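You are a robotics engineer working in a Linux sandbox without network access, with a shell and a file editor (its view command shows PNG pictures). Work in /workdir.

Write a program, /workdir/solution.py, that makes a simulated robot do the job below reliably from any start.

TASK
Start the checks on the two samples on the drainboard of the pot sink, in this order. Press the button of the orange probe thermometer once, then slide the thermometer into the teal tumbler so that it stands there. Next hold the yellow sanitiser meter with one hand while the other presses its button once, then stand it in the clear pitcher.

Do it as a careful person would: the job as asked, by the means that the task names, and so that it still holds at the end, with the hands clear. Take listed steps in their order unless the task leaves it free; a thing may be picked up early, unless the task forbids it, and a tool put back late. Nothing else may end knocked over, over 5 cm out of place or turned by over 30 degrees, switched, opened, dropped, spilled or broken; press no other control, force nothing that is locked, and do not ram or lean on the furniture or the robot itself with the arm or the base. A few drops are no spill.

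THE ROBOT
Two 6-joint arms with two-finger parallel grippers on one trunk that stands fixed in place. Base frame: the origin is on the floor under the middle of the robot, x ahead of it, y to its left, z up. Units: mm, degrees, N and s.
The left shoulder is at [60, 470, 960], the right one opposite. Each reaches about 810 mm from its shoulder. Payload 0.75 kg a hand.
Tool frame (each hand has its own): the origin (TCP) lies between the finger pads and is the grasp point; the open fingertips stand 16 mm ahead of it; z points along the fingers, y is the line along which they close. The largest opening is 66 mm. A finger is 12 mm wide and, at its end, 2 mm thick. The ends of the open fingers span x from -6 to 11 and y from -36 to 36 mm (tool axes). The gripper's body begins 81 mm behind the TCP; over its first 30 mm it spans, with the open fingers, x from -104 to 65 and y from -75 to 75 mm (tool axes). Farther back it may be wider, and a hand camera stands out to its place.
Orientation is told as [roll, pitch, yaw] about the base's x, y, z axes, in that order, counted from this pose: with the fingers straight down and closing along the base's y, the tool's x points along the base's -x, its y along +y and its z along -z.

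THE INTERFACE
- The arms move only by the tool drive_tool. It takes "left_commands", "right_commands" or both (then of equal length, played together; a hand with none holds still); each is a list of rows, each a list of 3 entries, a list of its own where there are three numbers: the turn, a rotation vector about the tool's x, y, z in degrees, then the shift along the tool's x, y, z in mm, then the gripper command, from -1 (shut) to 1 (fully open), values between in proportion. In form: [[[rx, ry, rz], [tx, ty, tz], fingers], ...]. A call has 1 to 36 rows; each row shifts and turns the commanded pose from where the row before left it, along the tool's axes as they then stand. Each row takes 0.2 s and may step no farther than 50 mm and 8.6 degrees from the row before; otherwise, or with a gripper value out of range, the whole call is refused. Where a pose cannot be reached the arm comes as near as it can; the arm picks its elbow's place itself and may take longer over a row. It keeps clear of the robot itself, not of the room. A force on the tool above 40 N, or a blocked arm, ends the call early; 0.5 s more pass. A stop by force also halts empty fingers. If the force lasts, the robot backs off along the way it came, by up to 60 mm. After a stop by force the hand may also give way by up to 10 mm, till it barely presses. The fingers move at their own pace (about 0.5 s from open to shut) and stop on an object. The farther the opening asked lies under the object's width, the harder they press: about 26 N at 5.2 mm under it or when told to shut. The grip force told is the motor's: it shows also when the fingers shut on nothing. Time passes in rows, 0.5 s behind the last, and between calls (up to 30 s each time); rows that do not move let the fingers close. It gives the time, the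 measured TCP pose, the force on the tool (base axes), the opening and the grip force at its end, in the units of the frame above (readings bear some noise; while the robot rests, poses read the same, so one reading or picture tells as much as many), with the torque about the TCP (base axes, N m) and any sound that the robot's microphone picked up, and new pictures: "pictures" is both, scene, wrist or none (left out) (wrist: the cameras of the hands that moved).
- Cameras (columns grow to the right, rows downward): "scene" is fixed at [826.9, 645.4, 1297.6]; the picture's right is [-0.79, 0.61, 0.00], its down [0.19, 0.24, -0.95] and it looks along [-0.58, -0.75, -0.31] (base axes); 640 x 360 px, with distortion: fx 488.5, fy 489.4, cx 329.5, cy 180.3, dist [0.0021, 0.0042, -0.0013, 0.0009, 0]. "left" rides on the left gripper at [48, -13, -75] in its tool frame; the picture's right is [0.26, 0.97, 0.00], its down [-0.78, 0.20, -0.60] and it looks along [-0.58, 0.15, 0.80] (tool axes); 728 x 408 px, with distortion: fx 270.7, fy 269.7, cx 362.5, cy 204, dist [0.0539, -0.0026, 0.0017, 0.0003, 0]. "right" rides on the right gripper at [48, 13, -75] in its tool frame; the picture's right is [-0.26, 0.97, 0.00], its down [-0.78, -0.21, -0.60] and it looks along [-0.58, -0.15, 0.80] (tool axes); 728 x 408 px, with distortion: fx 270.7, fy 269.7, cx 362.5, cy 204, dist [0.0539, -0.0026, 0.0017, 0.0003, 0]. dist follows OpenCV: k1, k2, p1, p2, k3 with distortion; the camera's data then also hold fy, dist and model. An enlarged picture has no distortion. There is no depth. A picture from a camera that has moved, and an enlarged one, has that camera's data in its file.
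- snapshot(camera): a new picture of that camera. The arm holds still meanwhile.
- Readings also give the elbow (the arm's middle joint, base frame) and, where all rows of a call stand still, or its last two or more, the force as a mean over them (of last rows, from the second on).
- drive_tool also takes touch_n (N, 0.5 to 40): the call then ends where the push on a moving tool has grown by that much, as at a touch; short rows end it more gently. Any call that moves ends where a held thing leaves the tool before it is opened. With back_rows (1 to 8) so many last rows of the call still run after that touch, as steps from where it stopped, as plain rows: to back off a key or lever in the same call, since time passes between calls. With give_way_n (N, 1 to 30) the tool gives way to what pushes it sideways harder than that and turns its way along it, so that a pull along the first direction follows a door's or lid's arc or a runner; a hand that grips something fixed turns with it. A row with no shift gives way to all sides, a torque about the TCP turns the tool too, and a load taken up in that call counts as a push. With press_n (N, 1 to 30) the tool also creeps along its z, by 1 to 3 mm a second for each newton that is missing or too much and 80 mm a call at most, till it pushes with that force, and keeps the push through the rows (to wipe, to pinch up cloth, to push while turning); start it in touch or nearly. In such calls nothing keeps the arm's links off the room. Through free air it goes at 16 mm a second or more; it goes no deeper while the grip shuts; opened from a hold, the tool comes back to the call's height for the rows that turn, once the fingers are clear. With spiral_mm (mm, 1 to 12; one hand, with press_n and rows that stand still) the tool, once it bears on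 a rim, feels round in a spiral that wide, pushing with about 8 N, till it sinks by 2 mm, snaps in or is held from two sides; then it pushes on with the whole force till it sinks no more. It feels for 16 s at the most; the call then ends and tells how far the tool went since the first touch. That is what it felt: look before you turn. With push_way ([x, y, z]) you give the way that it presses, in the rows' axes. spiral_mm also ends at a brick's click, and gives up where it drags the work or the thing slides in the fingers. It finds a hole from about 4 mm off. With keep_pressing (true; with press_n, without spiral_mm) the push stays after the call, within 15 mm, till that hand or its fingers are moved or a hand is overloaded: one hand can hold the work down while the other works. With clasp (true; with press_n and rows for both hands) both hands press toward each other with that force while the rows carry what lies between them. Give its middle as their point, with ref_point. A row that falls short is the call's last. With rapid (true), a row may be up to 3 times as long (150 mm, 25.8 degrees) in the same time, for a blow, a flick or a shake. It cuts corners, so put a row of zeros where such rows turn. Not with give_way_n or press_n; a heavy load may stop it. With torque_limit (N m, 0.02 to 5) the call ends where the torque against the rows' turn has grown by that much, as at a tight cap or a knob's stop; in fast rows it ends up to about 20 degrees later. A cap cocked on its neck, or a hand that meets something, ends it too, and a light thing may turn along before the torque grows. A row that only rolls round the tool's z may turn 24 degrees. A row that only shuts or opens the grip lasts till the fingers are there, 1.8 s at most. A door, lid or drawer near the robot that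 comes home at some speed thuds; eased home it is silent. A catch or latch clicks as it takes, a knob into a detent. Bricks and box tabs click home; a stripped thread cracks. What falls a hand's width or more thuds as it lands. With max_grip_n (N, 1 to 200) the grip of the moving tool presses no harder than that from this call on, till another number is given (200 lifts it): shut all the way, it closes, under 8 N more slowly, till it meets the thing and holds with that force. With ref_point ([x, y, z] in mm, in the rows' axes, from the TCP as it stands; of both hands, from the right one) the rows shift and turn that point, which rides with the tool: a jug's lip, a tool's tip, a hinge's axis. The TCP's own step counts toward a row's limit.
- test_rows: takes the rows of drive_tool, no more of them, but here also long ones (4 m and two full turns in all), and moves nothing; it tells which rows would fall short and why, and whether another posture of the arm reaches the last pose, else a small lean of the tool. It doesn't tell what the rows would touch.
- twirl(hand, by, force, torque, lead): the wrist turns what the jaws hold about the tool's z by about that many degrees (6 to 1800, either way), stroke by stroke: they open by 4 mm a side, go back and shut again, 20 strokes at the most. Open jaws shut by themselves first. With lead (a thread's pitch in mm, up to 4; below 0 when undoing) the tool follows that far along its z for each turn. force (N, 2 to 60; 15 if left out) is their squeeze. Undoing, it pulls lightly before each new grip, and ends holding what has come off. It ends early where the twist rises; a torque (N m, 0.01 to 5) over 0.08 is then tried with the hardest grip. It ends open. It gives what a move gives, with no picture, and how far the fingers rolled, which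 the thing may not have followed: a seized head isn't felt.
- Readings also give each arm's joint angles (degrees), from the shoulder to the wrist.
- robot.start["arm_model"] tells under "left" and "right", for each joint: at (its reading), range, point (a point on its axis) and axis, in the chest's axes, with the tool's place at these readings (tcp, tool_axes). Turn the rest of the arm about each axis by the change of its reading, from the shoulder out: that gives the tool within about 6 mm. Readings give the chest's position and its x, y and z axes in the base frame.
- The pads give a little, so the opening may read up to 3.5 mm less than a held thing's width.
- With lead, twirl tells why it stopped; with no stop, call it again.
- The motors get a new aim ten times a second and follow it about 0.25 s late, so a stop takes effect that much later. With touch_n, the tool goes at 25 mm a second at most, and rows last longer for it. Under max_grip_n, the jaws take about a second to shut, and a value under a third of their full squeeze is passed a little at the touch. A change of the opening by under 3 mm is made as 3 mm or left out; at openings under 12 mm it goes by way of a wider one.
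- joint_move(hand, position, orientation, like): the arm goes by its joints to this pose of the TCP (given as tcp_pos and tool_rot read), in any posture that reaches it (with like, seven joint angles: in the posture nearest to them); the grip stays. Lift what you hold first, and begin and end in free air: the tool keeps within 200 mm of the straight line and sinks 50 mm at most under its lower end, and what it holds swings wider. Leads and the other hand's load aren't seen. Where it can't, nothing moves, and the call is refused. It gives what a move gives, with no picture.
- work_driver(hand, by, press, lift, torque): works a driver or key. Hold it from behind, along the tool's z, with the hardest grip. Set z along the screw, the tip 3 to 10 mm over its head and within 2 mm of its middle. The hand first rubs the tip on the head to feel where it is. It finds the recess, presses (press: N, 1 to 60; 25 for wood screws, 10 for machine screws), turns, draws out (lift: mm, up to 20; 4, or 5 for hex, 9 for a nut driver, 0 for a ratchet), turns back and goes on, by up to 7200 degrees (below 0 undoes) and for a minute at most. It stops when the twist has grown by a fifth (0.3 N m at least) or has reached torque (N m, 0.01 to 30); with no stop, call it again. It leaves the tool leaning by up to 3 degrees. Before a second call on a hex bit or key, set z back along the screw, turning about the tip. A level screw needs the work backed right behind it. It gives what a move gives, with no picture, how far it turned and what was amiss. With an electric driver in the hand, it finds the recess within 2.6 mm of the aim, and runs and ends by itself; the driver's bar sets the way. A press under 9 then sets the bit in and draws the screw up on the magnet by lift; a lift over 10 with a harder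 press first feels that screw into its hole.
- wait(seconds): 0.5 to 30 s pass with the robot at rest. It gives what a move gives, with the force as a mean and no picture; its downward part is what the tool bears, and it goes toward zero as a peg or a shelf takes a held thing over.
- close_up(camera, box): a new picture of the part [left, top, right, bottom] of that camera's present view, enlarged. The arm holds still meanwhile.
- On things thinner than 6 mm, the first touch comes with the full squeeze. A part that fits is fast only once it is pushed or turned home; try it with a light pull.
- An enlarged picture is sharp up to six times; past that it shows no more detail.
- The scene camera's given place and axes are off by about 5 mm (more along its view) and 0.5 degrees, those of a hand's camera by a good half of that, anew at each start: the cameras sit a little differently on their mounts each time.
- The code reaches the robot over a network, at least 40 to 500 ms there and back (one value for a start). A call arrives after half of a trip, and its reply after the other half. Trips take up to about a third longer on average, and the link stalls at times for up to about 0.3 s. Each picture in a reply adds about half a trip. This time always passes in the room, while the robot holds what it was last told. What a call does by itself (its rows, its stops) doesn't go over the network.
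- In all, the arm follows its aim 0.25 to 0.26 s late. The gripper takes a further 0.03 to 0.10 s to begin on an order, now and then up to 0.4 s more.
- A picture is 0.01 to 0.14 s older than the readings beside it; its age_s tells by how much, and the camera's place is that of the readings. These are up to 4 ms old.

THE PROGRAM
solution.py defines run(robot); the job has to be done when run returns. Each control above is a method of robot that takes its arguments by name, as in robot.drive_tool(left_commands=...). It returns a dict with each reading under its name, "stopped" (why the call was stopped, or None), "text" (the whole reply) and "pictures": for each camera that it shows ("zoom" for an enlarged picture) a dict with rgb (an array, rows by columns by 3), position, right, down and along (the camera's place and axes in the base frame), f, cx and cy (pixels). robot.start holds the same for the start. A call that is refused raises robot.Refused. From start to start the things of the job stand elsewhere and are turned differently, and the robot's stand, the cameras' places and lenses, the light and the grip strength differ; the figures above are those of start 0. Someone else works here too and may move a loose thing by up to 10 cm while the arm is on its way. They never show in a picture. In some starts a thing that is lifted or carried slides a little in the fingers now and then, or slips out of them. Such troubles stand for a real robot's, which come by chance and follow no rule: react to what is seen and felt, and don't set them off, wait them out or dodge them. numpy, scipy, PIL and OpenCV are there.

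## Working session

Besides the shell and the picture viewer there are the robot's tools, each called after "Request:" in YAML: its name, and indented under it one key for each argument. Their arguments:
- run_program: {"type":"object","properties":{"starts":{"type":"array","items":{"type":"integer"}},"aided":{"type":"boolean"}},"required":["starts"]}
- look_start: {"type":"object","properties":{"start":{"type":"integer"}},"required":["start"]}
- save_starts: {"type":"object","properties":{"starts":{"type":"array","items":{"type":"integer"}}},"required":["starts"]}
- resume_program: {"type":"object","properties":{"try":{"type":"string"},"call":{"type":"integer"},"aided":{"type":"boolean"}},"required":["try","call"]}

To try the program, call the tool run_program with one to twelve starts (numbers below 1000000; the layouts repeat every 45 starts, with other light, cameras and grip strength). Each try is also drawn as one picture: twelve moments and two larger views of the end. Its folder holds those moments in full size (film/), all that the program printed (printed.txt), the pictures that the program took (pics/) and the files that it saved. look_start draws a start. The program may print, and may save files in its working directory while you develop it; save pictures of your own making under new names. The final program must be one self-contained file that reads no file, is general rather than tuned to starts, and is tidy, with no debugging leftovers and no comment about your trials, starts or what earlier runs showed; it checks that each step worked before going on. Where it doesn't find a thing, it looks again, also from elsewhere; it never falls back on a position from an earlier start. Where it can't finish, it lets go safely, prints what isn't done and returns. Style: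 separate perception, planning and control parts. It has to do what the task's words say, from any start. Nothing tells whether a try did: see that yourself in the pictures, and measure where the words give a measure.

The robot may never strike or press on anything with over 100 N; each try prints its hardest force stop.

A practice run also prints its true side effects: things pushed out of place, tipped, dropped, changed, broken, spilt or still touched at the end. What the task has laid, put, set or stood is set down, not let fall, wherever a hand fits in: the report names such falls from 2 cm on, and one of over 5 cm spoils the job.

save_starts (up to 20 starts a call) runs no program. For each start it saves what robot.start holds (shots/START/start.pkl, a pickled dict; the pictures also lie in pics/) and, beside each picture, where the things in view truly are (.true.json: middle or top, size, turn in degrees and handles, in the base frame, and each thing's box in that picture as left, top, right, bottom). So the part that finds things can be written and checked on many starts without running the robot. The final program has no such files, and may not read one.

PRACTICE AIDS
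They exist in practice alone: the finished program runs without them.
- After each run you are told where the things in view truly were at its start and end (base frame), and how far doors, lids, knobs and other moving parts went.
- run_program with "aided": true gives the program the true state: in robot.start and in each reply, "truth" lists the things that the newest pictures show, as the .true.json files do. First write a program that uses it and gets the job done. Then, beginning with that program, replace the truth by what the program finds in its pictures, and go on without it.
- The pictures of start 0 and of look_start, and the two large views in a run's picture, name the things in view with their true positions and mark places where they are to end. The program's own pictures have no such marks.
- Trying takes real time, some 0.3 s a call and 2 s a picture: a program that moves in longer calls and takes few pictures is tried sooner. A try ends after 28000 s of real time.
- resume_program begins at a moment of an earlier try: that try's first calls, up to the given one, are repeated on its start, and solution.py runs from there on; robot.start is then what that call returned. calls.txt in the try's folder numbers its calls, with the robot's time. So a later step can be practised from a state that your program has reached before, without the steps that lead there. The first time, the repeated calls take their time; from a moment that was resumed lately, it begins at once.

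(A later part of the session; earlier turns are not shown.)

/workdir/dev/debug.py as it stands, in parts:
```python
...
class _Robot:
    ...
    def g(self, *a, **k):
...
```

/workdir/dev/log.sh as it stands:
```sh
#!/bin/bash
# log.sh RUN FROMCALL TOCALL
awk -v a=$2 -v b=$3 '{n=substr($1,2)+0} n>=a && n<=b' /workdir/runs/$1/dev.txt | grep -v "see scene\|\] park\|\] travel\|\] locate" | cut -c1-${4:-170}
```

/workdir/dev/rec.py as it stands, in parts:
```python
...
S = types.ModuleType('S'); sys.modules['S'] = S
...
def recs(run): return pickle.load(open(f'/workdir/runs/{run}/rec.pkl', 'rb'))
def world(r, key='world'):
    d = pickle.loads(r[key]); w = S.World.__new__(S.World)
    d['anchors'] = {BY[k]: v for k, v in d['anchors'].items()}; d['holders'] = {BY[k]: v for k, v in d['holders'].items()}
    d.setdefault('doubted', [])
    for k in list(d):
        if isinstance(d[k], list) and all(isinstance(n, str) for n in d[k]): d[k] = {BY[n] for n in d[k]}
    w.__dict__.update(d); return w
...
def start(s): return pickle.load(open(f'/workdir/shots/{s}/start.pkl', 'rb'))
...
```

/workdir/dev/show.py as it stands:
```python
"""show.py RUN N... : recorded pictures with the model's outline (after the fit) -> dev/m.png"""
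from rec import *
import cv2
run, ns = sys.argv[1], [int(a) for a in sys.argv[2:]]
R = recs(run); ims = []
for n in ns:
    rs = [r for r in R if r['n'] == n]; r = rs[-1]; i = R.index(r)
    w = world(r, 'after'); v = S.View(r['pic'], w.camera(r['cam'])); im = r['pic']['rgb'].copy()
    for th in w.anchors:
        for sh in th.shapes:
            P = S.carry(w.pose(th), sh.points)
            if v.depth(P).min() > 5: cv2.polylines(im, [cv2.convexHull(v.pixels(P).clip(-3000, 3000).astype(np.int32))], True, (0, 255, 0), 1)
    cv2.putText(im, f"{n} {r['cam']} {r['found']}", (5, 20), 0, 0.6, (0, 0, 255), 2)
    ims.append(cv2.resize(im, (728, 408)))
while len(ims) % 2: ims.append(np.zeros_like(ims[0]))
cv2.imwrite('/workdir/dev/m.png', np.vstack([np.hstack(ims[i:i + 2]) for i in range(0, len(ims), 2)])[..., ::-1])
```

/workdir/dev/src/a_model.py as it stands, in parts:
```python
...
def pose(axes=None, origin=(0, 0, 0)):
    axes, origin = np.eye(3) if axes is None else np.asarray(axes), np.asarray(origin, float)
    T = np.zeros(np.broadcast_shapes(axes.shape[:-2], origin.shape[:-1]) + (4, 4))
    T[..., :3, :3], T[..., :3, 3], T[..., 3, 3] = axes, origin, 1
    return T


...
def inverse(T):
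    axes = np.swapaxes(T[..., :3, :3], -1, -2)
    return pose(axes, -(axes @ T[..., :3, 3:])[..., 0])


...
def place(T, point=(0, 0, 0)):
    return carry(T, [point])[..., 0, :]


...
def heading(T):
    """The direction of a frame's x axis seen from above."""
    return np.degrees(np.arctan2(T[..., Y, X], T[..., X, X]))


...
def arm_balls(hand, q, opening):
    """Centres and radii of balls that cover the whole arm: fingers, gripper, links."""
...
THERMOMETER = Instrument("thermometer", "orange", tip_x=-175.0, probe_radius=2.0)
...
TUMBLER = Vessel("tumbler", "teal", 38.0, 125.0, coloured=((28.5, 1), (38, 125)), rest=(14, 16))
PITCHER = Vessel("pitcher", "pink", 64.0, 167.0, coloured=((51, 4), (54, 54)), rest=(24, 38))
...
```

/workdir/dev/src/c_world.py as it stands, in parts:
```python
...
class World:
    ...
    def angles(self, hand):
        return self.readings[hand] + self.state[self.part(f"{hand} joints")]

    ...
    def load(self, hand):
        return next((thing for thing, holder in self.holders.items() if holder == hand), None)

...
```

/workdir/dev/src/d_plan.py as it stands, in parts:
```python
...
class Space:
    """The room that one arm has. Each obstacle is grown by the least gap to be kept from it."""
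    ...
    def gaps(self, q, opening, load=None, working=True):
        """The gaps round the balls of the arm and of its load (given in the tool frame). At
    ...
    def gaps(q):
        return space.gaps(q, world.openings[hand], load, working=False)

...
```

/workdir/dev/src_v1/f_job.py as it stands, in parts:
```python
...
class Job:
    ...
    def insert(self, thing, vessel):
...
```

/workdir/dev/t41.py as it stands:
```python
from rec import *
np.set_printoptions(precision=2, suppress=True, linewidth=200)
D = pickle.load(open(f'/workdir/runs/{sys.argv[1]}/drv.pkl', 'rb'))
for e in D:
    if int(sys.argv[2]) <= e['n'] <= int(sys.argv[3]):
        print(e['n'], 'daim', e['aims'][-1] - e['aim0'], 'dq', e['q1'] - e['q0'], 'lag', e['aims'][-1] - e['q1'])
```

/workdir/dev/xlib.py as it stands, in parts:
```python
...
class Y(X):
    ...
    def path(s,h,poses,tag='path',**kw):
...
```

```bash
cd /workdir/dev; cat > t48.py <<'EOF'
"""t48 RUN N [N..]: model gaps after drive N"""
from rec import *
globals().update({k: v for k, v in S.__dict__.items() if not k.startswith('__') and k != 'start'})
run = sys.argv[1]; R = recs(run); D = {e['n']: e for e in pickle.load(open(f'/workdir/runs/{run}/drv.pkl', 'rb'))}
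for n in map(int, sys.argv[2:]):
    w = world([r for r in R if r['n'] < n][-1], 'after'); e = D[n]; h = e['hand']; w.readings[h] = e['q1']; th = w.load(h)
    sp = Space(w, h); c, r = arm_balls(h, w.angles(h), w.openings[h]); g = sp.gaps(w.angles(h), w.openings[h]); i = np.argsort(g)[:3]
    print(n, 'gaps', g[i], i, c[i].round().tolist(), 'board', w.board[:3, 3])
    if th:
        v = TUMBLER if th is THERMOMETER else PITCHER; T = inverse(w.pose(v)) @ w.pose(th); print('   tip', place(T, (th.tip_x, 0, 0)), 'shoulder', place(T, (-60, 0, 0)), 'axis', T[:3, 0] * 10)
EOF
python3 t48.py 019_start13 109 113 116 117; python3 show.py 019_start13 110 111 124 126;  python3 t41.py 019_start3 22 29
```

```text
109 gaps [37.5 37.6 38.8] [24 25 41] [[461.0, 311.0, 1068.0], [442.0, 316.0, 1068.0], [72.0, 468.0, 988.0]] board [259.4 287.7 893. ]
   tip [ 2.9  7.1 79.9] shoulder [ -4.7 -20.9 191.2] axis [-0.7 -2.4  9.7]
113 gaps [22.5 22.6 33.5] [24 25 26] [[459.0, 317.0, 1002.0], [440.0, 321.0, 1002.0], [462.0, 327.0, 1029.0]] board [259.4 287.7 893. ]
   tip [ 3.1  9.3 15. ] shoulder [ -3.5 -16.1 127. ] axis [-0.6 -2.2  9.7]
116 gaps [23.2 23.2 34.2] [25 24 27] [[441.0, 322.0, 1000.0], [460.0, 317.0, 1000.0], [443.0, 332.0, 1027.0]] board [259.4 287.7 893. ]
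   tip [ 4.8  8.8 14.1] shoulder [ -3.  -15.4 126.3] axis [-0.7 -2.1  9.8]
117 gaps [25.7 25.8 26.3] [24 25 11] [[461.0, 320.0, 991.0], [442.0, 324.0, 991.0], [405.0, 259.0, 1064.0]] board [259.4 287.7 893. ]
   tip [ 5.1 13.7  3.1] shoulder [ -2.9 -13.2 114.6] axis [-0.7 -2.3  9.7]
22 daim [ 0.01  0.07  0.97 -0.81  0.5   0.91] dq [ 0.1  0.   0.  -0.9  0.2 -0.1] lag [-0.06 -0.03  0.45 -0.26  0.24  1.6 ]
23 daim [-0.37  0.07  0.09  0.46  0.02  0.61] dq [ 0.   0.   0.  -0.2  0.1  0.1] lag [-0.43  0.04  0.53  0.4   0.15  2.12]
24 daim [-0.05  0.42  0.83  0.74 -1.42 -0.12] dq [ 0.1  0.   0.3  0.4 -1.3  0.3] lag [-0.58  0.46  1.06  0.73  0.04  1.7 ]
25 daim [-0.11  0.39  0.56  0.45 -0.17 -0.59] dq [-0.1 -0.2  0.5  0.7 -0.3 -1.1] lag [-0.6   1.05  1.13  0.48  0.17  2.21]
26 daim [-0.05  0.57  0.39  0.13 -0.16  0.67] dq [ 0.   0.   0.   0.   0.  -0.1] lag [-0.65  1.62  1.52  0.61  0.01  2.97]
27 daim [-0.05  0.64  0.5   0.22 -0.33  0.25] dq [ 0.   0.   0.1  0.1 -0.5  0. ] lag [-0.71  2.26  1.92  0.73  0.18  3.22]
28 daim [-0.05  0.71  0.56  0.26 -0.2   0.12] dq [ 0.  -0.2  0.6  0.1 -0.9 -0.7] lag [-0.76  3.17  1.88  0.89  0.88  4.05]
29 daim [-0.06  0.89  0.32  0.31  0.53  0.42] dq [ 0.  -0.1  0.1 -0.1  0.1 -0.4] lag [-0.82  4.16  2.09  1.3   1.3   4.86]
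```

View /workdir/dev/m.png

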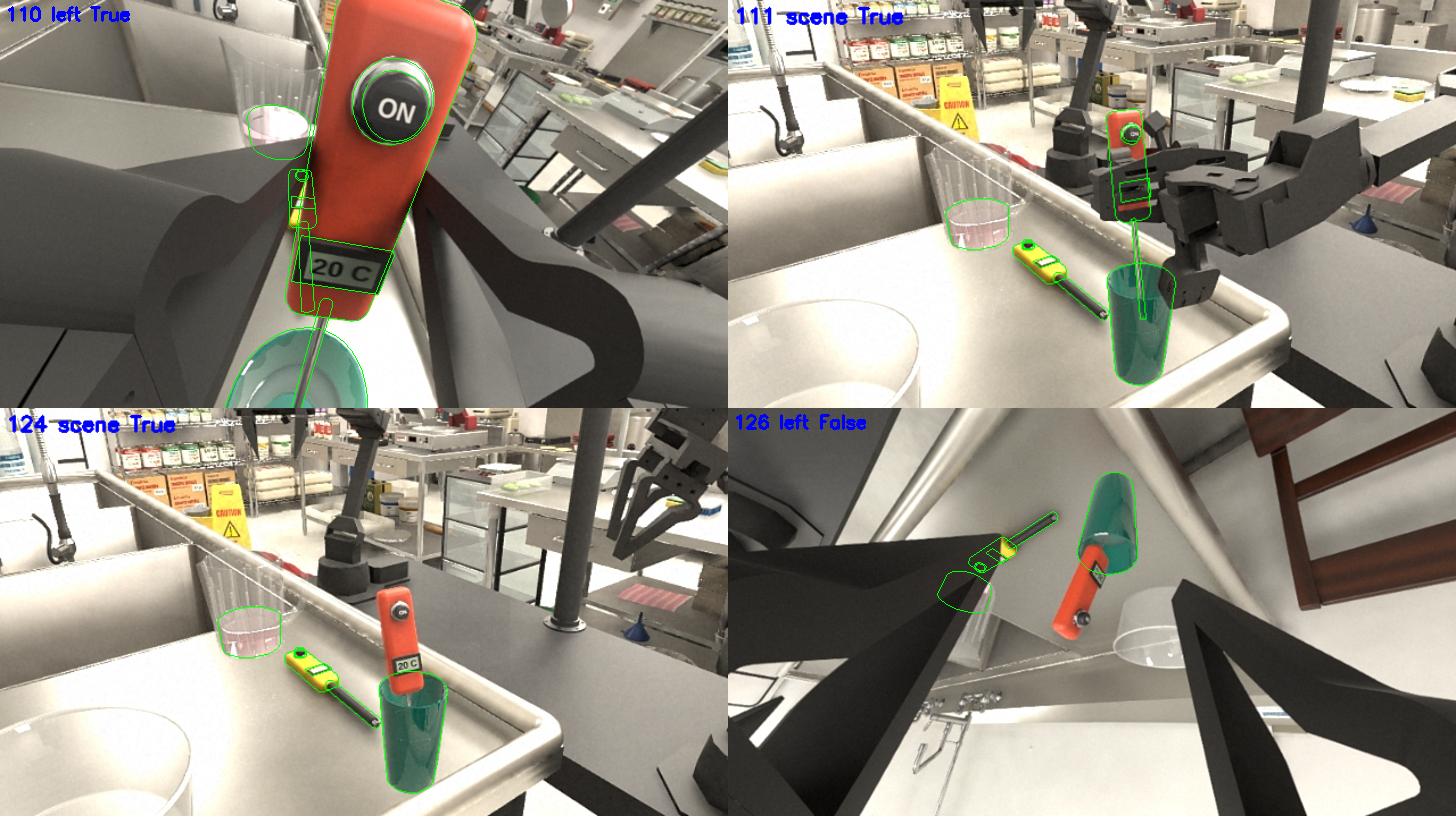

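```bash
cd /workdir; cat > solution.py <<'EOF'
import cv2, numpy as np
def run(robot):
    print(robot.start["text"][:700])
    ims = [robot.close_up(camera="scene", box=[290, 150, 590, 340])["pictures"]["zoom"]["rgb"], robot.snapshot(camera="left")["pictures"]["left"]["rgb"]]
    ims = [cv2.resize(i, (728, 408)) for i in ims]
    cv2.imwrite("x.png", np.hstack(ims)[..., ::-1])
EOF
```

```text
(no output)
```

Request:
resume_program:
  try: "019_start13"
  call: 118

```text
start 13: the program ran to its end; ended at 229 s after 2 calls; force stops 0; side effects: none; picture: runs/020_start13/film.png
truly, at the start (base frame, mm): probe thermometer on key middle [577.0, -82.0, 922.0], slid to -0.0 (shut 0.0, open 4.0); probe thermometer middle [529.0, -3.0, 904.0], turned -149.0 degrees; teal cup top [429.0, 228.0, 897.0], turned 20.0 degrees; sanitiser meter middle [402.0, 8.0, 904.0], turned 178.0 degrees; sanitiser meter on key middle [399.0, -88.0, 922.0], slid to -0.0 (shut 0.0, open 4.0); pitcher middle [399.0, -207.0, 977.0], turned 180.0 degrees; tumbler middle [429.0, 228.0, 956.0], turned 20.0 degrees
truly, at the end (base frame, mm): probe thermometer on key middle [428.0, 204.0, 1103.0], slid to -0.0 (shut 0.0, open 4.0); probe thermometer middle [427.0, 215.0, 1009.0], turned 163.0 degrees; teal cup top [429.0, 228.0, 897.0], turned 20.0 degrees; sanitiser meter middle [402.0, 8.0, 904.0], turned 178.0 degrees; sanitiser meter on key middle [399.0, -88.0, 922.0], slid to -0.0 (shut 0.0, open 4.0); tumbler middle [429.0, 228.0, 956.0], turned 20.0 degrees; pitcher middle [399.0, -207.0, 977.0], turned 180.0 degrees; round tub middle [771.0, 130.0, 947.0], turned -90.0 degrees
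truly, parts that move: probe thermometer on key slides from 0 (shut) to 4 (open) mm: -0 at the start, -0 to 3 on the way, -0 at the end; sanitiser meter on key slides from 0 (shut) to 4 (open) mm: -0 at the start, -0 to -0 on the way, -0 at the end
clock: 228.6
left_tcp_pos: [430.5, 212.4, 1078.7]
left_tool_rot: [-10.4, 85.5, 68.3]
left_force: [0.1, -0.6, 0.0]
left_mean force: [0.07, 0.08, 0.05]
left_wrist_torque: [0.12, -0.06, 0.11]
left_gripper_width: 54.4
left_gripper_force: 0.1
left_joint angles: [8.7, 17.3, 0.0, 99.4, 84.9, 90.4, 62.3]
left_elbow: [204.1, 448.0, 1229.0]
left hand out of reach, approached as far as the arm can: row 1 (row 1: the arm can't take that pose from this posture; short by 0.0 mm and 3.0 degrees)
right_tcp_pos: [284.3, -344.8, 1210.6]
right_tool_rot: [2.6, -26.4, 54.7]
right_force: [0.0, 0.4, 0.6]
right_mean force: [-0.01, 0.12, 0.16]
right_wrist_torque: [0.01, 0.01, 0.03]
right_gripper_width: 65.9
right_gr
```

```bash
cd /workdir; cat > solution.py <<'EOF'
import numpy as np, re
def run(robot):
    for k in range(6):
        for s in (1, -1):
            r = np.zeros(6); r[k] = s * (6 if k < 3 else 30)
            t = robot.test_rows(left_commands=[[r[:3].tolist(), r[3:].tolist(), 0.6]])["text"]
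            print(r.astype(int).tolist(), t[:170].replace("\n", " "))
EOF
python3 - <<'EOF'
import pickle
s=pickle.load(open('/workdir/shots/13/start.pkl','rb')); print([j['range'] for j in s['arm_model']['left']['joints']] if isinstance(s['arm_model']['left'], dict) and 'joints' in s['arm_model']['left'] else str(s['arm_model']['left'])[:1500])
EOF
```

```text
{'at': [59.88, 12.24, 0.0, 69.67, 0.0, 98.78, 59.83], 'range': [[-175.0, 175.0], [-104.0, 70.0], [0.0, 0.0], [2.0, 178.0], [-175.0, 175.0], [-105.0, 126.0], [-175.0, 175.0]], 'point': [[60.0, 470.0, -48.1], [60.0, 470.0, 0.0], [60.0, 470.0, 0.0], [121.1, 364.7, 280.6], [220.5, 193.4, 308.7], [270.1, 107.7, 322.8], [269.5, 108.8, 218.1]], 'axis': [[0.0, 0.0, -1.0], [0.865, 0.5018, 0.0], [0.0, 0.0, 0.0], [0.865, 0.5018, 0.0], [-0.4968, 0.8564, -0.1408], [0.865, 0.5018, 0.0], [0.006, -0.0104, 0.9999]], 'slides': [False, False, False, False, False, False, False], 'tcp': [269.0, 109.8, 123.1], 'tool_axes': [[-1.0, 0.0001, 0.0052], [0.0002, 0.9999, 0.0104], [-0.0052, 0.0104, -0.9999]]}
```

Request:
resume_program:
  try: "019_start13"
  call: 118

```text
start 13: the program ran to its end; ended at 231 s after 12 calls; force stops 0; side effects: none; picture: runs/021_start13/film.png
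truly, at the start (base frame, mm): probe thermometer on key middle [577.0, -82.0, 922.0], slid to -0.0 (shut 0.0, open 4.0); probe thermometer middle [529.0, -3.0, 904.0], turned -149.0 degrees; teal cup top [429.0, 228.0, 897.0], turned 20.0 degrees; sanitiser meter middle [402.0, 8.0, 904.0], turned 178.0 degrees; sanitiser meter on key middle [399.0, -88.0, 922.0], slid to -0.0 (shut 0.0, open 4.0); pitcher middle [399.0, -207.0, 977.0], turned 180.0 degrees; tumbler middle [429.0, 228.0, 956.0], turned 20.0 degrees
truly, at the end (base frame, mm): probe thermometer on key middle [428.0, 204.0, 1103.0], slid to -0.0 (shut 0.0, open 4.0); probe thermometer middle [427.0, 215.0, 1009.0], turned 163.0 degrees; teal cup top [429.0, 228.0, 897.0], turned 20.0 degrees; sanitiser meter middle [402.0, 8.0, 904.0], turned 178.0 degrees; sanitiser meter on key middle [399.0, -88.0, 922.0], slid to -0.0 (shut 0.0, open 4.0); tumbler middle [429.0, 228.0, 956.0], turned 20.0 degrees; pitcher middle [399.0, -207.0, 977.0], turned 180.0 degrees; round tub middle [771.0, 130.0, 947.0], turned -90.0 degrees
truly, parts that move: probe thermometer on key slides from 0 (shut) to 4 (open) mm: -0 at the start, -0 to -0 on the way, -0 at the end; sanitiser meter on key slides from 0 (shut) to 4 (open) mm: -0 at the start, -0 to -0 on the way, -0 at the end
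[6, 0, 0, 0, 0, 0] every row is in reach
[-6, 0, 0, 0, 0, 0] every row is in reach
[0, 6, 0, 0, 0, 0] every row is in reach
[0, -6, 0, 0, 0, 0] every row is in reach
[0, 0, 6, 0, 0, 0] every row is in reach
[0, 0, -6, 0, 0, 0] every row is in reach
[0, 0, 0, 30, 0, 0] every row is in reach
[0, 0, 0, -30, 0, 0] every row is in reach
[0, 0, 0, 0, 30, 0] every row is in reach
[0, 0, 0, 0, -30, 0] every row is in reach
[0, 0, 0, 0, 0, 30] every row is in reach
[0, 0, 0, 0, 0, -30] every row is in reach
```

View /workdir/runs/020_start13/x.png

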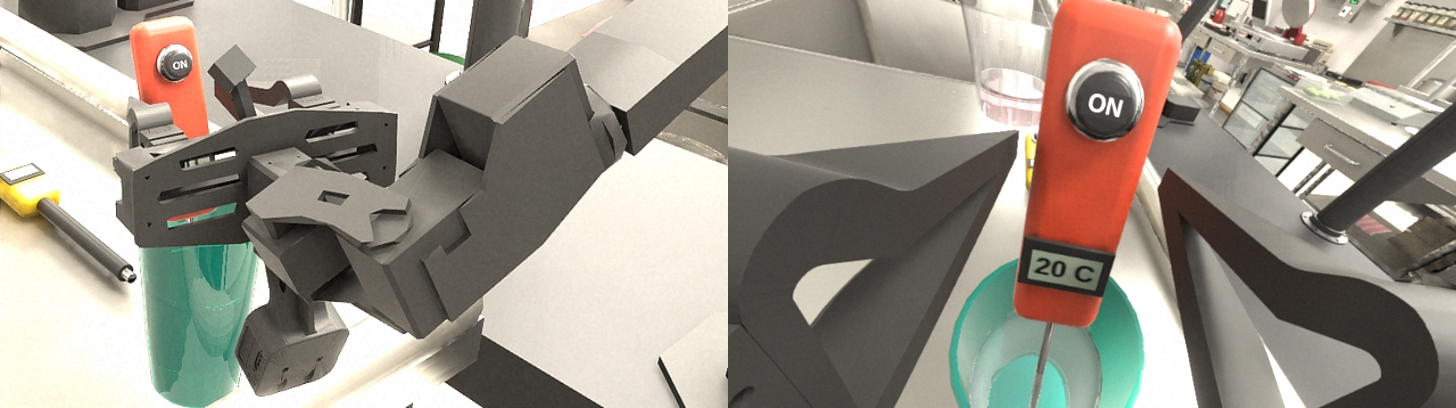

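```bash
cd /workdir/dev; ./log.sh 019_start3 14 23 150 | tail -14; python3 t48.py 019_start3 21 22 25 29; python3 show.py 019_start3 17 19 36 14 2>&1 | tail -1
```

```text
[14 14]   choose left 1.3 tip[33.9 -3.3 26.3] b14 s-13 w77 B
[14 14]   choose left 1.3 tip[33.9 -3.3 26.3] b14 s-13 w77 B
[15 22]   drive l 2 [ 287.1  350.5 1209.2] q [ 16 -26  90  16  97 -35] F 4 w 2.6   
[16 27]   drive l 25 [ 640.8  244.1 1026.3] q [ 16  28  66  21  46 -13] F 21 w 2.6   
[17 27]   see left thermometer True  (q0.94 d[ 4  6  0  2 -1  1] ok) err [4.9 0.8 0. ] [ 4.1  0.9 -0.1]
[17 27]   settled 4.5 [-2.   0.3  4.1  0.6 -0.1 -0.1]
[18 30]   drive l 7 [641.9 241.5 979.6] q [ 17  30  72  23  39 -16] F 8 w 2.6   
[18 30]   settled 2.0 [ 1.5  0.1  1.3 -0.1  0.2  0.4]
[19 30]   see left thermometer True  (q0.94 d[0 4 3 2 0 0] ok) err [ 4.  1. -0.] [ 3.1  1.1 -0.1]
[20 32]   drive l 5 [659.3 228.5 960.7] q [ 18  36  67  22  39 -15] F 23 w 2.6   
[21 33]   drive l 2 [660.  226.2 961.5] q [ 18  36  66  23  38 -16] F 14 w 2.6   
[22 34]   drive l 2 [659.4 226.7 959.8] q [ 18  36  66  22  39 -16] F 10 w 2.6   
[23 35]   drive l 2 [659.1 226.9 959.5] q [ 18  36  66  22  39 -16] F 9 w 2.6   
[23 35]   settled 2.0 [-1.4 -0.8 -1.2 -0.1 -0.1  1.3]
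21 gaps [13.8 15.1 17. ] [7 0 8] [[666.0, 227.0, 949.0], [664.0, 223.0, 950.0], [662.0, 231.0, 955.0]] board [190.3 182.1 893. ]
22 gaps [12.6 13.7 16.1] [7 0 8] [[665.0, 228.0, 948.0], [663.0, 224.0, 949.0], [662.0, 232.0, 954.0]] board [190.3 182.1 893. ]
25 gaps [12.9 14.  16. ] [7 0 8] [[667.0, 227.0, 948.0], [665.0, 223.0, 949.0], [663.0, 232.0, 954.0]] board [190.3 182.1 893. ]
29 gaps [13.3 14.1 16.4] [7 0 8] [[668.0, 228.0, 948.0], [666.0, 224.0, 949.0], [664.0, 233.0, 954.0]] board [190.3 182.1 893. ]
```

```bash
cd /workdir; python3 - <<'EOF'
import sys; sys.path.insert(0,'dev')
from rec import *
R = recs('019_start3'); D = {e['n']: e for e in pickle.load(open(f'/workdir/runs/019_start3/drv.pkl', 'rb'))}
w = world([r for r in R if r['n'] < 25][-1], 'after'); w.readings['left'] = D[25]['q1']; c, r = S.arm_balls('left', w.angles('left'), 2); g = S.Space(w, 'left', S.THERMOMETER).gaps(w.angles('left'), 2)
for i in np.argsort(g)[:5]: print(i, c[i], r[i], g[i], S.place(S.inverse(w.board), c[i]))
print(w.free_depth, S.heading(w.board), w.pose(S.TUMBLER)[:3, 3])
EOF
cat > solution.py <<'EOF'
import cv2, numpy as np
def run(robot):
    ims = [robot.snapshot(camera=c)["pictures"][c]["rgb"] for c in ("scene", "left", "right")]
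    ims.append(robot.close_up(camera="scene", box=[60, 140, 400, 350])["pictures"]["zoom"]["rgb"])
    ims = [cv2.resize(i, (728, 408)) for i in ims]
    cv2.imwrite("x.png", np.vstack([np.hstack(ims[:2]), np.hstack(ims[2:])])[..., ::-1])
EOF
```

```text
18 [ 645.   319.1 1021.5] 20.0 21.649331331946655 [ 420.3 -221.   128.5]
28 [569.1 264.4 988.2] 14.0 29.555877256720578 [ 327.9 -206.8   95.2]
41 [ 81.3 463.3 980.9] 48.0 31.873488050104356 [119.3 276.9  87.9]
23 [ 625.9  323.6 1004.5] 20.0 32.09576582956197 [ 409.8 -204.4  111.5]
19 [ 578.1  218.8 1030.1] 20.0 37.488373389222275 [ 302.3 -245.7  137.1]
461.9090805591919 44.5 [480.4 252.  893. ]
```

Request:
resume_program:
  try: "019_start3"
  call: 27

```text
start 3: the program ran to its end; ended at 41 s after 4 calls; force stops 0; side effects: round tub is still touched; picture: runs/022_start3/film.png
truly, at the start (base frame, mm): probe thermometer on key middle [660.0, 226.0, 922.0], slid to -0.0 (shut 0.0, open 4.0); probe thermometer middle [624.0, 141.0, 904.0], turned -23.0 degrees; teal cup top [478.0, 251.0, 897.0], turned -83.0 degrees; sanitiser meter middle [392.0, 63.0, 904.0], turned -132.0 degrees; sanitiser meter on key middle [464.0, -1.0, 922.0], slid to -0.0 (shut 0.0, open 4.0); tumbler middle [478.0, 251.0, 956.0], turned -83.0 degrees; pitcher middle [636.0, -120.0, 977.0], turned 34.0 degrees
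truly, at the end (base frame, mm): probe thermometer on key middle [660.0, 226.0, 922.0], slid to -0.0 (shut 0.0, open 4.0); probe thermometer middle [624.0, 141.0, 904.0], turned -23.0 degrees; teal cup top [478.0, 251.0, 897.0], turned -83.0 degrees; sanitiser meter middle [392.0, 63.0, 904.0], turned -132.0 degrees; sanitiser meter on key middle [464.0, -1.0, 922.0], slid to -0.0 (shut 0.0, open 4.0); tumbler middle [478.0, 251.0, 956.0], turned -83.0 degrees; round tub middle [731.0, 408.0, 947.0], turned -44.0 degrees; pitcher middle [636.0, -120.0, 977.0], turned 34.0 degrees
truly, parts that move: probe thermometer on key slides from 0 (shut) to 4 (open) mm: -0 at the start, -0 to -0 on the way, -0 at the end; sanitiser meter on key slides from 0 (shut) to 4 (open) mm: -0 at the start, -0 to -0 on the way, -0 at the end
```

```bash
cd /workdir; ls; ls dev dev/src; wc -l dev/src/*; cat dev/build.sh; dev/build.sh final; wc solution.py
```

```text
__pycache__
dev
pics
runs
shots
solution.py
start0
dev:
D.pkl
boards.pkl
build.sh
debug.py
dry.sh
e1.py
e2.py
e3.py
e4.py
log.sh
m.png
m0.png
m2.png
mkdata.py
mont.py
moves.py
rec.py
scenes0.png
scenes1.png
scenes2.png
show.py
src
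src_v1
summ.py
survey.pkl
t1.py
t10.py
t11.py
t12.py
t13.py
t14.py
t15.py
t2.py
t20.py
t21.py
t22.py
t23.py
t24.py
t25.py
t26.py
t27.py
t28.py
t29.py
t3.py
t30.py
t31.py
t32.py
t33.py
t34.py
t35.py
t36.py
t37.py
t4.py
t40.py
t41.py
t42.py
t43.py
t44.py
t45.py
t46.py
t47.py
t48.py
t5.py
t6.py
t7.py
t8.py
t9.py
top.py
top2.py
v1.py
x1.py
x2.py
x3.py
xlib.py

dev/src:
a_model.py
b_see.py
c_world.py
d_plan.py
e_ctl.py
f_job.py
  298 dev/src/a_model.py
  390 dev/src/b_see.py
  248 dev/src/c_world.py
  445 dev/src/d_plan.py
  119 dev/src/e_ctl.py
  323 dev/src/f_job.py
 1823 total
#!/bin/bash
# build.sh [final]
cd /workdir
cat dev/src/[a-f]_*.py > solution.py
[ "$1" = final ] || cat dev/debug.py >> solution.py
[ -n "$2" ] && cat $2 >> solution.py
python3 -m py_compile solution.py && wc -l solution.py
1823 solution.py
 1823 10235 86990 solution.py
```

```bash
cd /workdir; cat dev/src/f_job.py
```

```text
# ======================================================================================
# The job
# ======================================================================================

class Job:
    """Works through the steps. After each of them, and after any trouble, it looks again and
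    plans from what it finds."""

    ROUNDS = 30
    BODY_WIDTHS, PROBE_WIDTHS = (18.0, 45.0), (1.5, 16.0)
    DETOUR_COSTS = (2.5, 4.0, 6.0, 9.0)

    def __init__(self, robot):
        self.world = World(robot.start)
        self.eyes, self.arms = Eyes(robot, self.world), Arms(robot, self.world)
        self.planner = Planner(self.world)
        self.surveyed, self.finished, self.pressed, self.exits = False, False, set(), {}

    # --- Moving about ---

    def travel(self, hand, tool):
        goal = self.world.solve(hand, tool)
        if not np.isfinite(goal).all():
            raise Trouble(f"out of the {hand} arm's reach")
        path = plan_travel(self.world, hand, goal)
        self.arms.follow(hand, path, pace=0.7 if self.world.load(hand) else 1.0, eased=True)

    def back_out(self, hand):
        """Leave the way that the hand came in by."""
        way_out = self.exits.pop(hand, [])
        if len(way_out):
            self.arms.glide(hand, *way_out)

    def park(self, hand):
        self.back_out(hand)
        home = lookouts(hand)[0]
        if self.arms.miss(hand, home) > 60:
            self.travel(hand, home)
        self.arms.open_to(hand, MAX_OPENING)

    def clear_hands(self):
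        """Take every hand off what it touches, and the empty ones out of the way."""
        world, arms = self.world, self.arms
        for hand in SIDE:
            thing = world.load(hand)
            if thing:
                arms.pause(hand)
            if thing and not between(world.openings[hand], self.BODY_WIDTHS):
                world.drop(thing)
                self.exits[hand] = self.planner.withdrawal(hand)
            if not world.load(hand) and arms.squeezes(hand):
                arms.open_to(hand, world.openings[hand] + 16)
                self.exits.setdefault(hand, self.planner.withdrawal(hand))
        for hand in sorted(SIDE, key=lambda name: bool(world.load(name))):
            (self.back_out if world.load(hand) else self.park)(hand)

    # --- Looking ---

    def survey(self):
        """Find the things and the board, and with them the errors of both arms."""
        world = self.world
        for hand in SIDE:
            if world.tool(hand)[Z, 3] < 1140:
                self.arms.follow(hand, [world.angles(hand) + RISE])
        self.eyes.look("scene")
        self.clear_hands()
        self.locate()
        for thing in THINGS:
            self.eyes.magnify(thing)
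        self.eyes.overlook()
        self.surveyed = True

    def locate(self):
        """Check where the things are; look for missing ones from other places."""
        world = self.world
        self.eyes.look("scene", check_only=True)
        for index, hand in product(range(len(lookouts("left"))), SIDE):
            if world.missing() and not world.load(hand):
                self.travel(hand, lookouts(hand)[index])
                self.eyes.look(hand)
                self.eyes.look("scene", world.missing())
                self.park(hand)
        if world.missing():
            raise Trouble(f"the {world.missing()[0].name} is nowhere to be seen")

    def watch(self, hand, thing):
        """Look at a thing with the hand that is about to touch it."""
        expected = self.world.pose(thing)
        if thing not in self.eyes.look(hand, [thing]):
            self.world.doubted.add(thing)
            raise Trouble(f"the {hand} hand does not see the {thing.name}", hand)
        step = offset(expected, self.world.pose(thing))
        if length(step[:3]) > 20 or length(step[3:]) > 15:
            raise Trouble(f"the {thing.name} is not where it was")

    def check_hold(self, thing):
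        """Make sure that a hand still holds the instrument, and see how."""
        hand = self.world.holders[thing]
        if not between(self.world.openings[hand], self.BODY_WIDTHS):
            raise Trouble(f"the {hand} hand does not hold the {thing.name}")
        self.world.put(thing, self.world.pose(thing), self.world.HELD_SPREAD, hand)
        if thing not in self.eyes.look(hand, [thing]):
            raise Trouble(f"the {thing.name} is not seen in the {hand} hand")

    def stands_in(self, thing, vessel):
        world = self.world
        if thing not in world.standing or {thing, vessel} & set(world.missing()):
            return False
        T = inverse(world.pose(vessel)) @ world.pose(thing)
        tip = place(T, (thing.tip_x, 0, 0))
        return T[Z, X] > 0.75 and length(tip[:2]) < vessel.radius + 10 and tip[Z] < 30

    # --- Handling ---

    def come_to(self, thing, contacts):
        """Bring a hand to just short of its contact, steering by its own camera."""
        world, arms = self.world, self.arms
        _, hand, way = self.planner.choose(thing, contacts)
        if hand is None:
            raise Trouble(f"no hand gets at the {thing.name}")
        if not world.load(OTHER[hand]):
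            self.park(OTHER[hand])
        arms.open_to(hand, contacts.openings[OFF])
        self.travel(hand, world.pose(thing) @ way[OFF])
        self.watch(hand, thing)
        arms.settle(hand, world.pose(thing) @ way[OFF], within=8)
        self.exits[hand] = [world.pose(thing) @ way[OFF]]
        arms.settle(hand, world.pose(thing) @ way[NEAR], within=4)
        self.watch(hand, thing)
        arms.open_to(hand, contacts.openings[AT])
        self.exits[hand] = world.pose(thing) @ way[[NEAR, OFF]]
        return hand, way

    def grip(self, thing, contacts, widths):
        world, arms = self.world, self.arms
        hand, way = self.come_to(thing, contacts)
        arms.settle(hand, world.pose(thing) @ way[NEAR], within=3)
        arms.settle(hand, world.pose(thing) @ way[AT], within=2.5)
        arms.open_to(hand, 0)
        if not between(world.openings[hand], widths):
            raise Trouble(f"the {hand} hand's grip on the {thing.name} is bad", hand)
        return hand, way

    def pick_up(self, thing, picks):
        world = self.world
        hand, way = self.grip(thing, picks, self.BODY_WIDTHS)
        self.exits[hand] = [world.pose(thing) @ way[RAISED]]
        world.put(thing, world.pose(thing), world.HELD_SPREAD, hand)
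        self.back_out(hand)
        self.check_hold(thing)

    def release(self, hand, thing, T, opening):
        """Let go of an instrument that rests on the board at T, and see where it lies."""
        self.exits[hand] = ways_to(self.world.tool(hand))[[NEAR, OFF]]
        self.arms.open_to(hand, opening)
        self.world.put_on_board(thing, T, self.world.LAID_SPREAD)
        self.back_out(hand)
        self.eyes.look(hand, [thing])

    def drag(self, thing, pinches, picks):
        """Draw an instrument by its probe to where it is easier to pick up."""
        hand, way = self.grip(thing, pinches, self.PROBE_WIDTHS)
        path = self.planner.dragging(thing, hand, way[AT], picks)
        del self.exits[hand]
        self.arms.glide(hand, *(path @ way[AT]))
        self.release(hand, thing, path[-1], pinches.openings[AT])

    def lay_down(self, thing, picks):
        """Lay a held instrument down where it is easy to pick up."""
        world, hand = self.world, self.world.holders[thing]
        self.check_hold(thing)
        T = self.planner.laying(thing, picks)
        self.travel(hand, shift(z=LIFT) @ T @ world.grasp(thing))
        self.check_hold(thing)
        self.eyes.look("scene", check_only=True)
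        tool = shift(z=1.5) @ T @ world.grasp(thing)
        if not np.isfinite(Space(world, hand).costs(tool[None, None], GRASP_OPENING, load_balls(thing, world.grasp(thing)))):
            raise Trouble(f"the place for the {thing.name} is no longer free")
        self.exits[hand] = [shift(z=LIFT) @ tool]
        self.arms.settle(hand, shift(z=8) @ tool, within=5)
        self.arms.settle(hand, tool, within=5)
        self.release(hand, thing, T, GRASP_OPENING)

    def take(self, thing, outlook):
        """Get an instrument into a hand so that the next step, whose cost outlook tells, is easy.
        It may go by other places on the board, but each such detour counts for more."""
        world, planner = self.world, self.planner
        prospects = planner.prospects(thing, outlook)
        for detour in self.DETOUR_COSTS:
            other_way = detour + planner.least(prospects)
            if not world.holders[thing]:
                picks, by_probe = planner.picks(thing, prospects, other_way), pinches(thing, world.pose(thing))
                if planner.choose(thing, by_probe)[0] + other_way + 1 < planner.choose(thing, picks)[0]:
                    self.drag(thing, by_probe, picks)
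                    continue
                self.pick_up(thing, picks)
            if outlook(world.holders[thing], world.grasp(thing)) <= other_way + 0.5:
                return
            self.lay_down(thing, planner.picks(thing, prospects, other_way + 3))
        raise Trouble(f"no grasp on the {thing.name} suits")

    # --- The steps ---

    def press(self, thing):
        """Press the button. The meter is held for it, and so is a thermometer whose button no
        hand gets at."""
        world, planner, arms = self.world, self.planner, self.arms
        contacts = planner.PRESSES
        if thing is METER or world.holders[thing] or planner.choose(thing, contacts)[1] is None:
            self.take(thing, planner.holding_cost)
            holder = world.holders[thing]
            self.park(OTHER[holder])
            self.travel(holder, planner.meeting(thing))
            self.check_hold(thing)
            contacts = planner.presses_beside(holder, world.grasp(thing))
        hand, way = self.come_to(thing, contacts)
        T, clicks = world.pose(thing), arms.clicks
        try:
            arms.settle(hand, T @ way[RAISED])
            arms.push(hand, T @ way[AT], -T[:3, Z])
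            self.back_out(hand)
        finally:
            if arms.clicks > clicks:
                self.pressed.add(thing)
        if thing not in self.pressed:
            raise Trouble(f"the {thing.name}'s button did not click")

    def stand(self, thing, vessel):
        """Stand an instrument in its vessel."""
        world, arms = self.world, self.arms
        self.take(thing, lambda hand, grasp: self.planner.insertion(thing, vessel, hand, grasp)[0])
        hand = world.holders[thing]
        self.park(OTHER[hand])
        poses = self.planner.insertion(thing, vessel, hand, world.grasp(thing))[1]

        def tool(index):
            return world.pose(vessel) @ poses[index] @ world.grasp(thing)

        def tip():
            return place(inverse(world.grasp(thing)), (thing.tip_x, 0, 0))

        def aim_miss(index):
            """Look at the instrument and the vessel; how far is the tip from its place?"""
            self.check_hold(thing)
            seen = self.eyes.look("scene", [vessel, thing]) | self.eyes.look(hand, [vessel])
            if vessel not in seen and index == 0:
                world.doubted.add(vessel)
                raise Trouble(f"the {vessel.name} is not seen", hand)
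            return arms.miss(hand, tool(index), tip())

        self.travel(hand, shift(z=10) @ tool(0))
        for _ in range(4):
            miss = aim_miss(0)
            if miss > 45:
                raise Trouble(f"the {thing.name} is not over the {vessel.name}")
            arms.settle(hand, tool(0), within=4, point=tip())
            if miss < 16:
                break
        self.exits[hand] = [tool(0)]
        arms.glide(hand, tool(1), tool(2))
        self.exits[hand] = [tool(1), tool(0)]
        if aim_miss(2) > vessel.radius:
            raise Trouble(f"the {thing.name} is not in the {vessel.name}")
        self.exits[hand] = [tool(2), tool(1), tool(0)]
        arms.glide(hand, tool(3), tool(4))
        arms.settle(hand, tool(4), within=4, point=tip())
        self.exits[hand] = [world.tool(hand) @ shift(z=-WITHDRAW)]
        arms.open_to(hand, GRASP_OPENING)
        world.put(thing, world.pose(thing), world.STANDING_SPREAD)
        world.standing.add(thing)
        world.doubted.add(thing)
        self.back_out(hand)
        self.eyes.look(hand, [thing])

    def steps_left(self):
        """What is still to do, in its order: in words, with the instrument, and as a call."""
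        steps = []
        for thing, vessel in ((THERMOMETER, TUMBLER), (METER, PITCHER)):
            if thing not in self.pressed:
                steps.append((f"press the {thing.name}'s button", thing, partial(self.press, thing)))
            if not self.stands_in(thing, vessel):
                steps.append((f"stand the {thing.name} in the {vessel.name}", thing, partial(self.stand, thing, vessel)))
        return steps

    def let_go(self, but=None):
        """Lay down whatever the hands hold."""
        for thing in {self.world.load(hand) for hand in SIDE} - {None, but}:
            self.lay_down(thing, self.planner.picks(thing, self.planner.prospects(thing, lambda hand, grasp: 0.0)))
            self.clear_hands()

    def attempt(self, action):
        """Say whether an action gets through without trouble, and learn from it if not."""
        try:
            action()
        except Trouble as trouble:
            print(f"Trouble: {trouble}")
            if trouble.blamed:
                self.planner.shun(trouble.blamed)
            return False
        return True

    def next_step(self):
        if not self.surveyed:
            self.survey()
        self.clear_hands()
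        self.locate()
        self.finished = not self.steps_left()
        for _, thing, step in self.steps_left()[:1]:
            self.let_go(but=thing)
            step()

    def work(self):
        for _ in range(self.ROUNDS):
            self.attempt(self.next_step)
            if self.finished:
                return
        for action in (self.clear_hands, self.let_go) * 3:
            self.attempt(action)
        print("Not done:", "; ".join(words for words, _, _ in self.steps_left()))


def run(robot):
    Job(robot).work()
```

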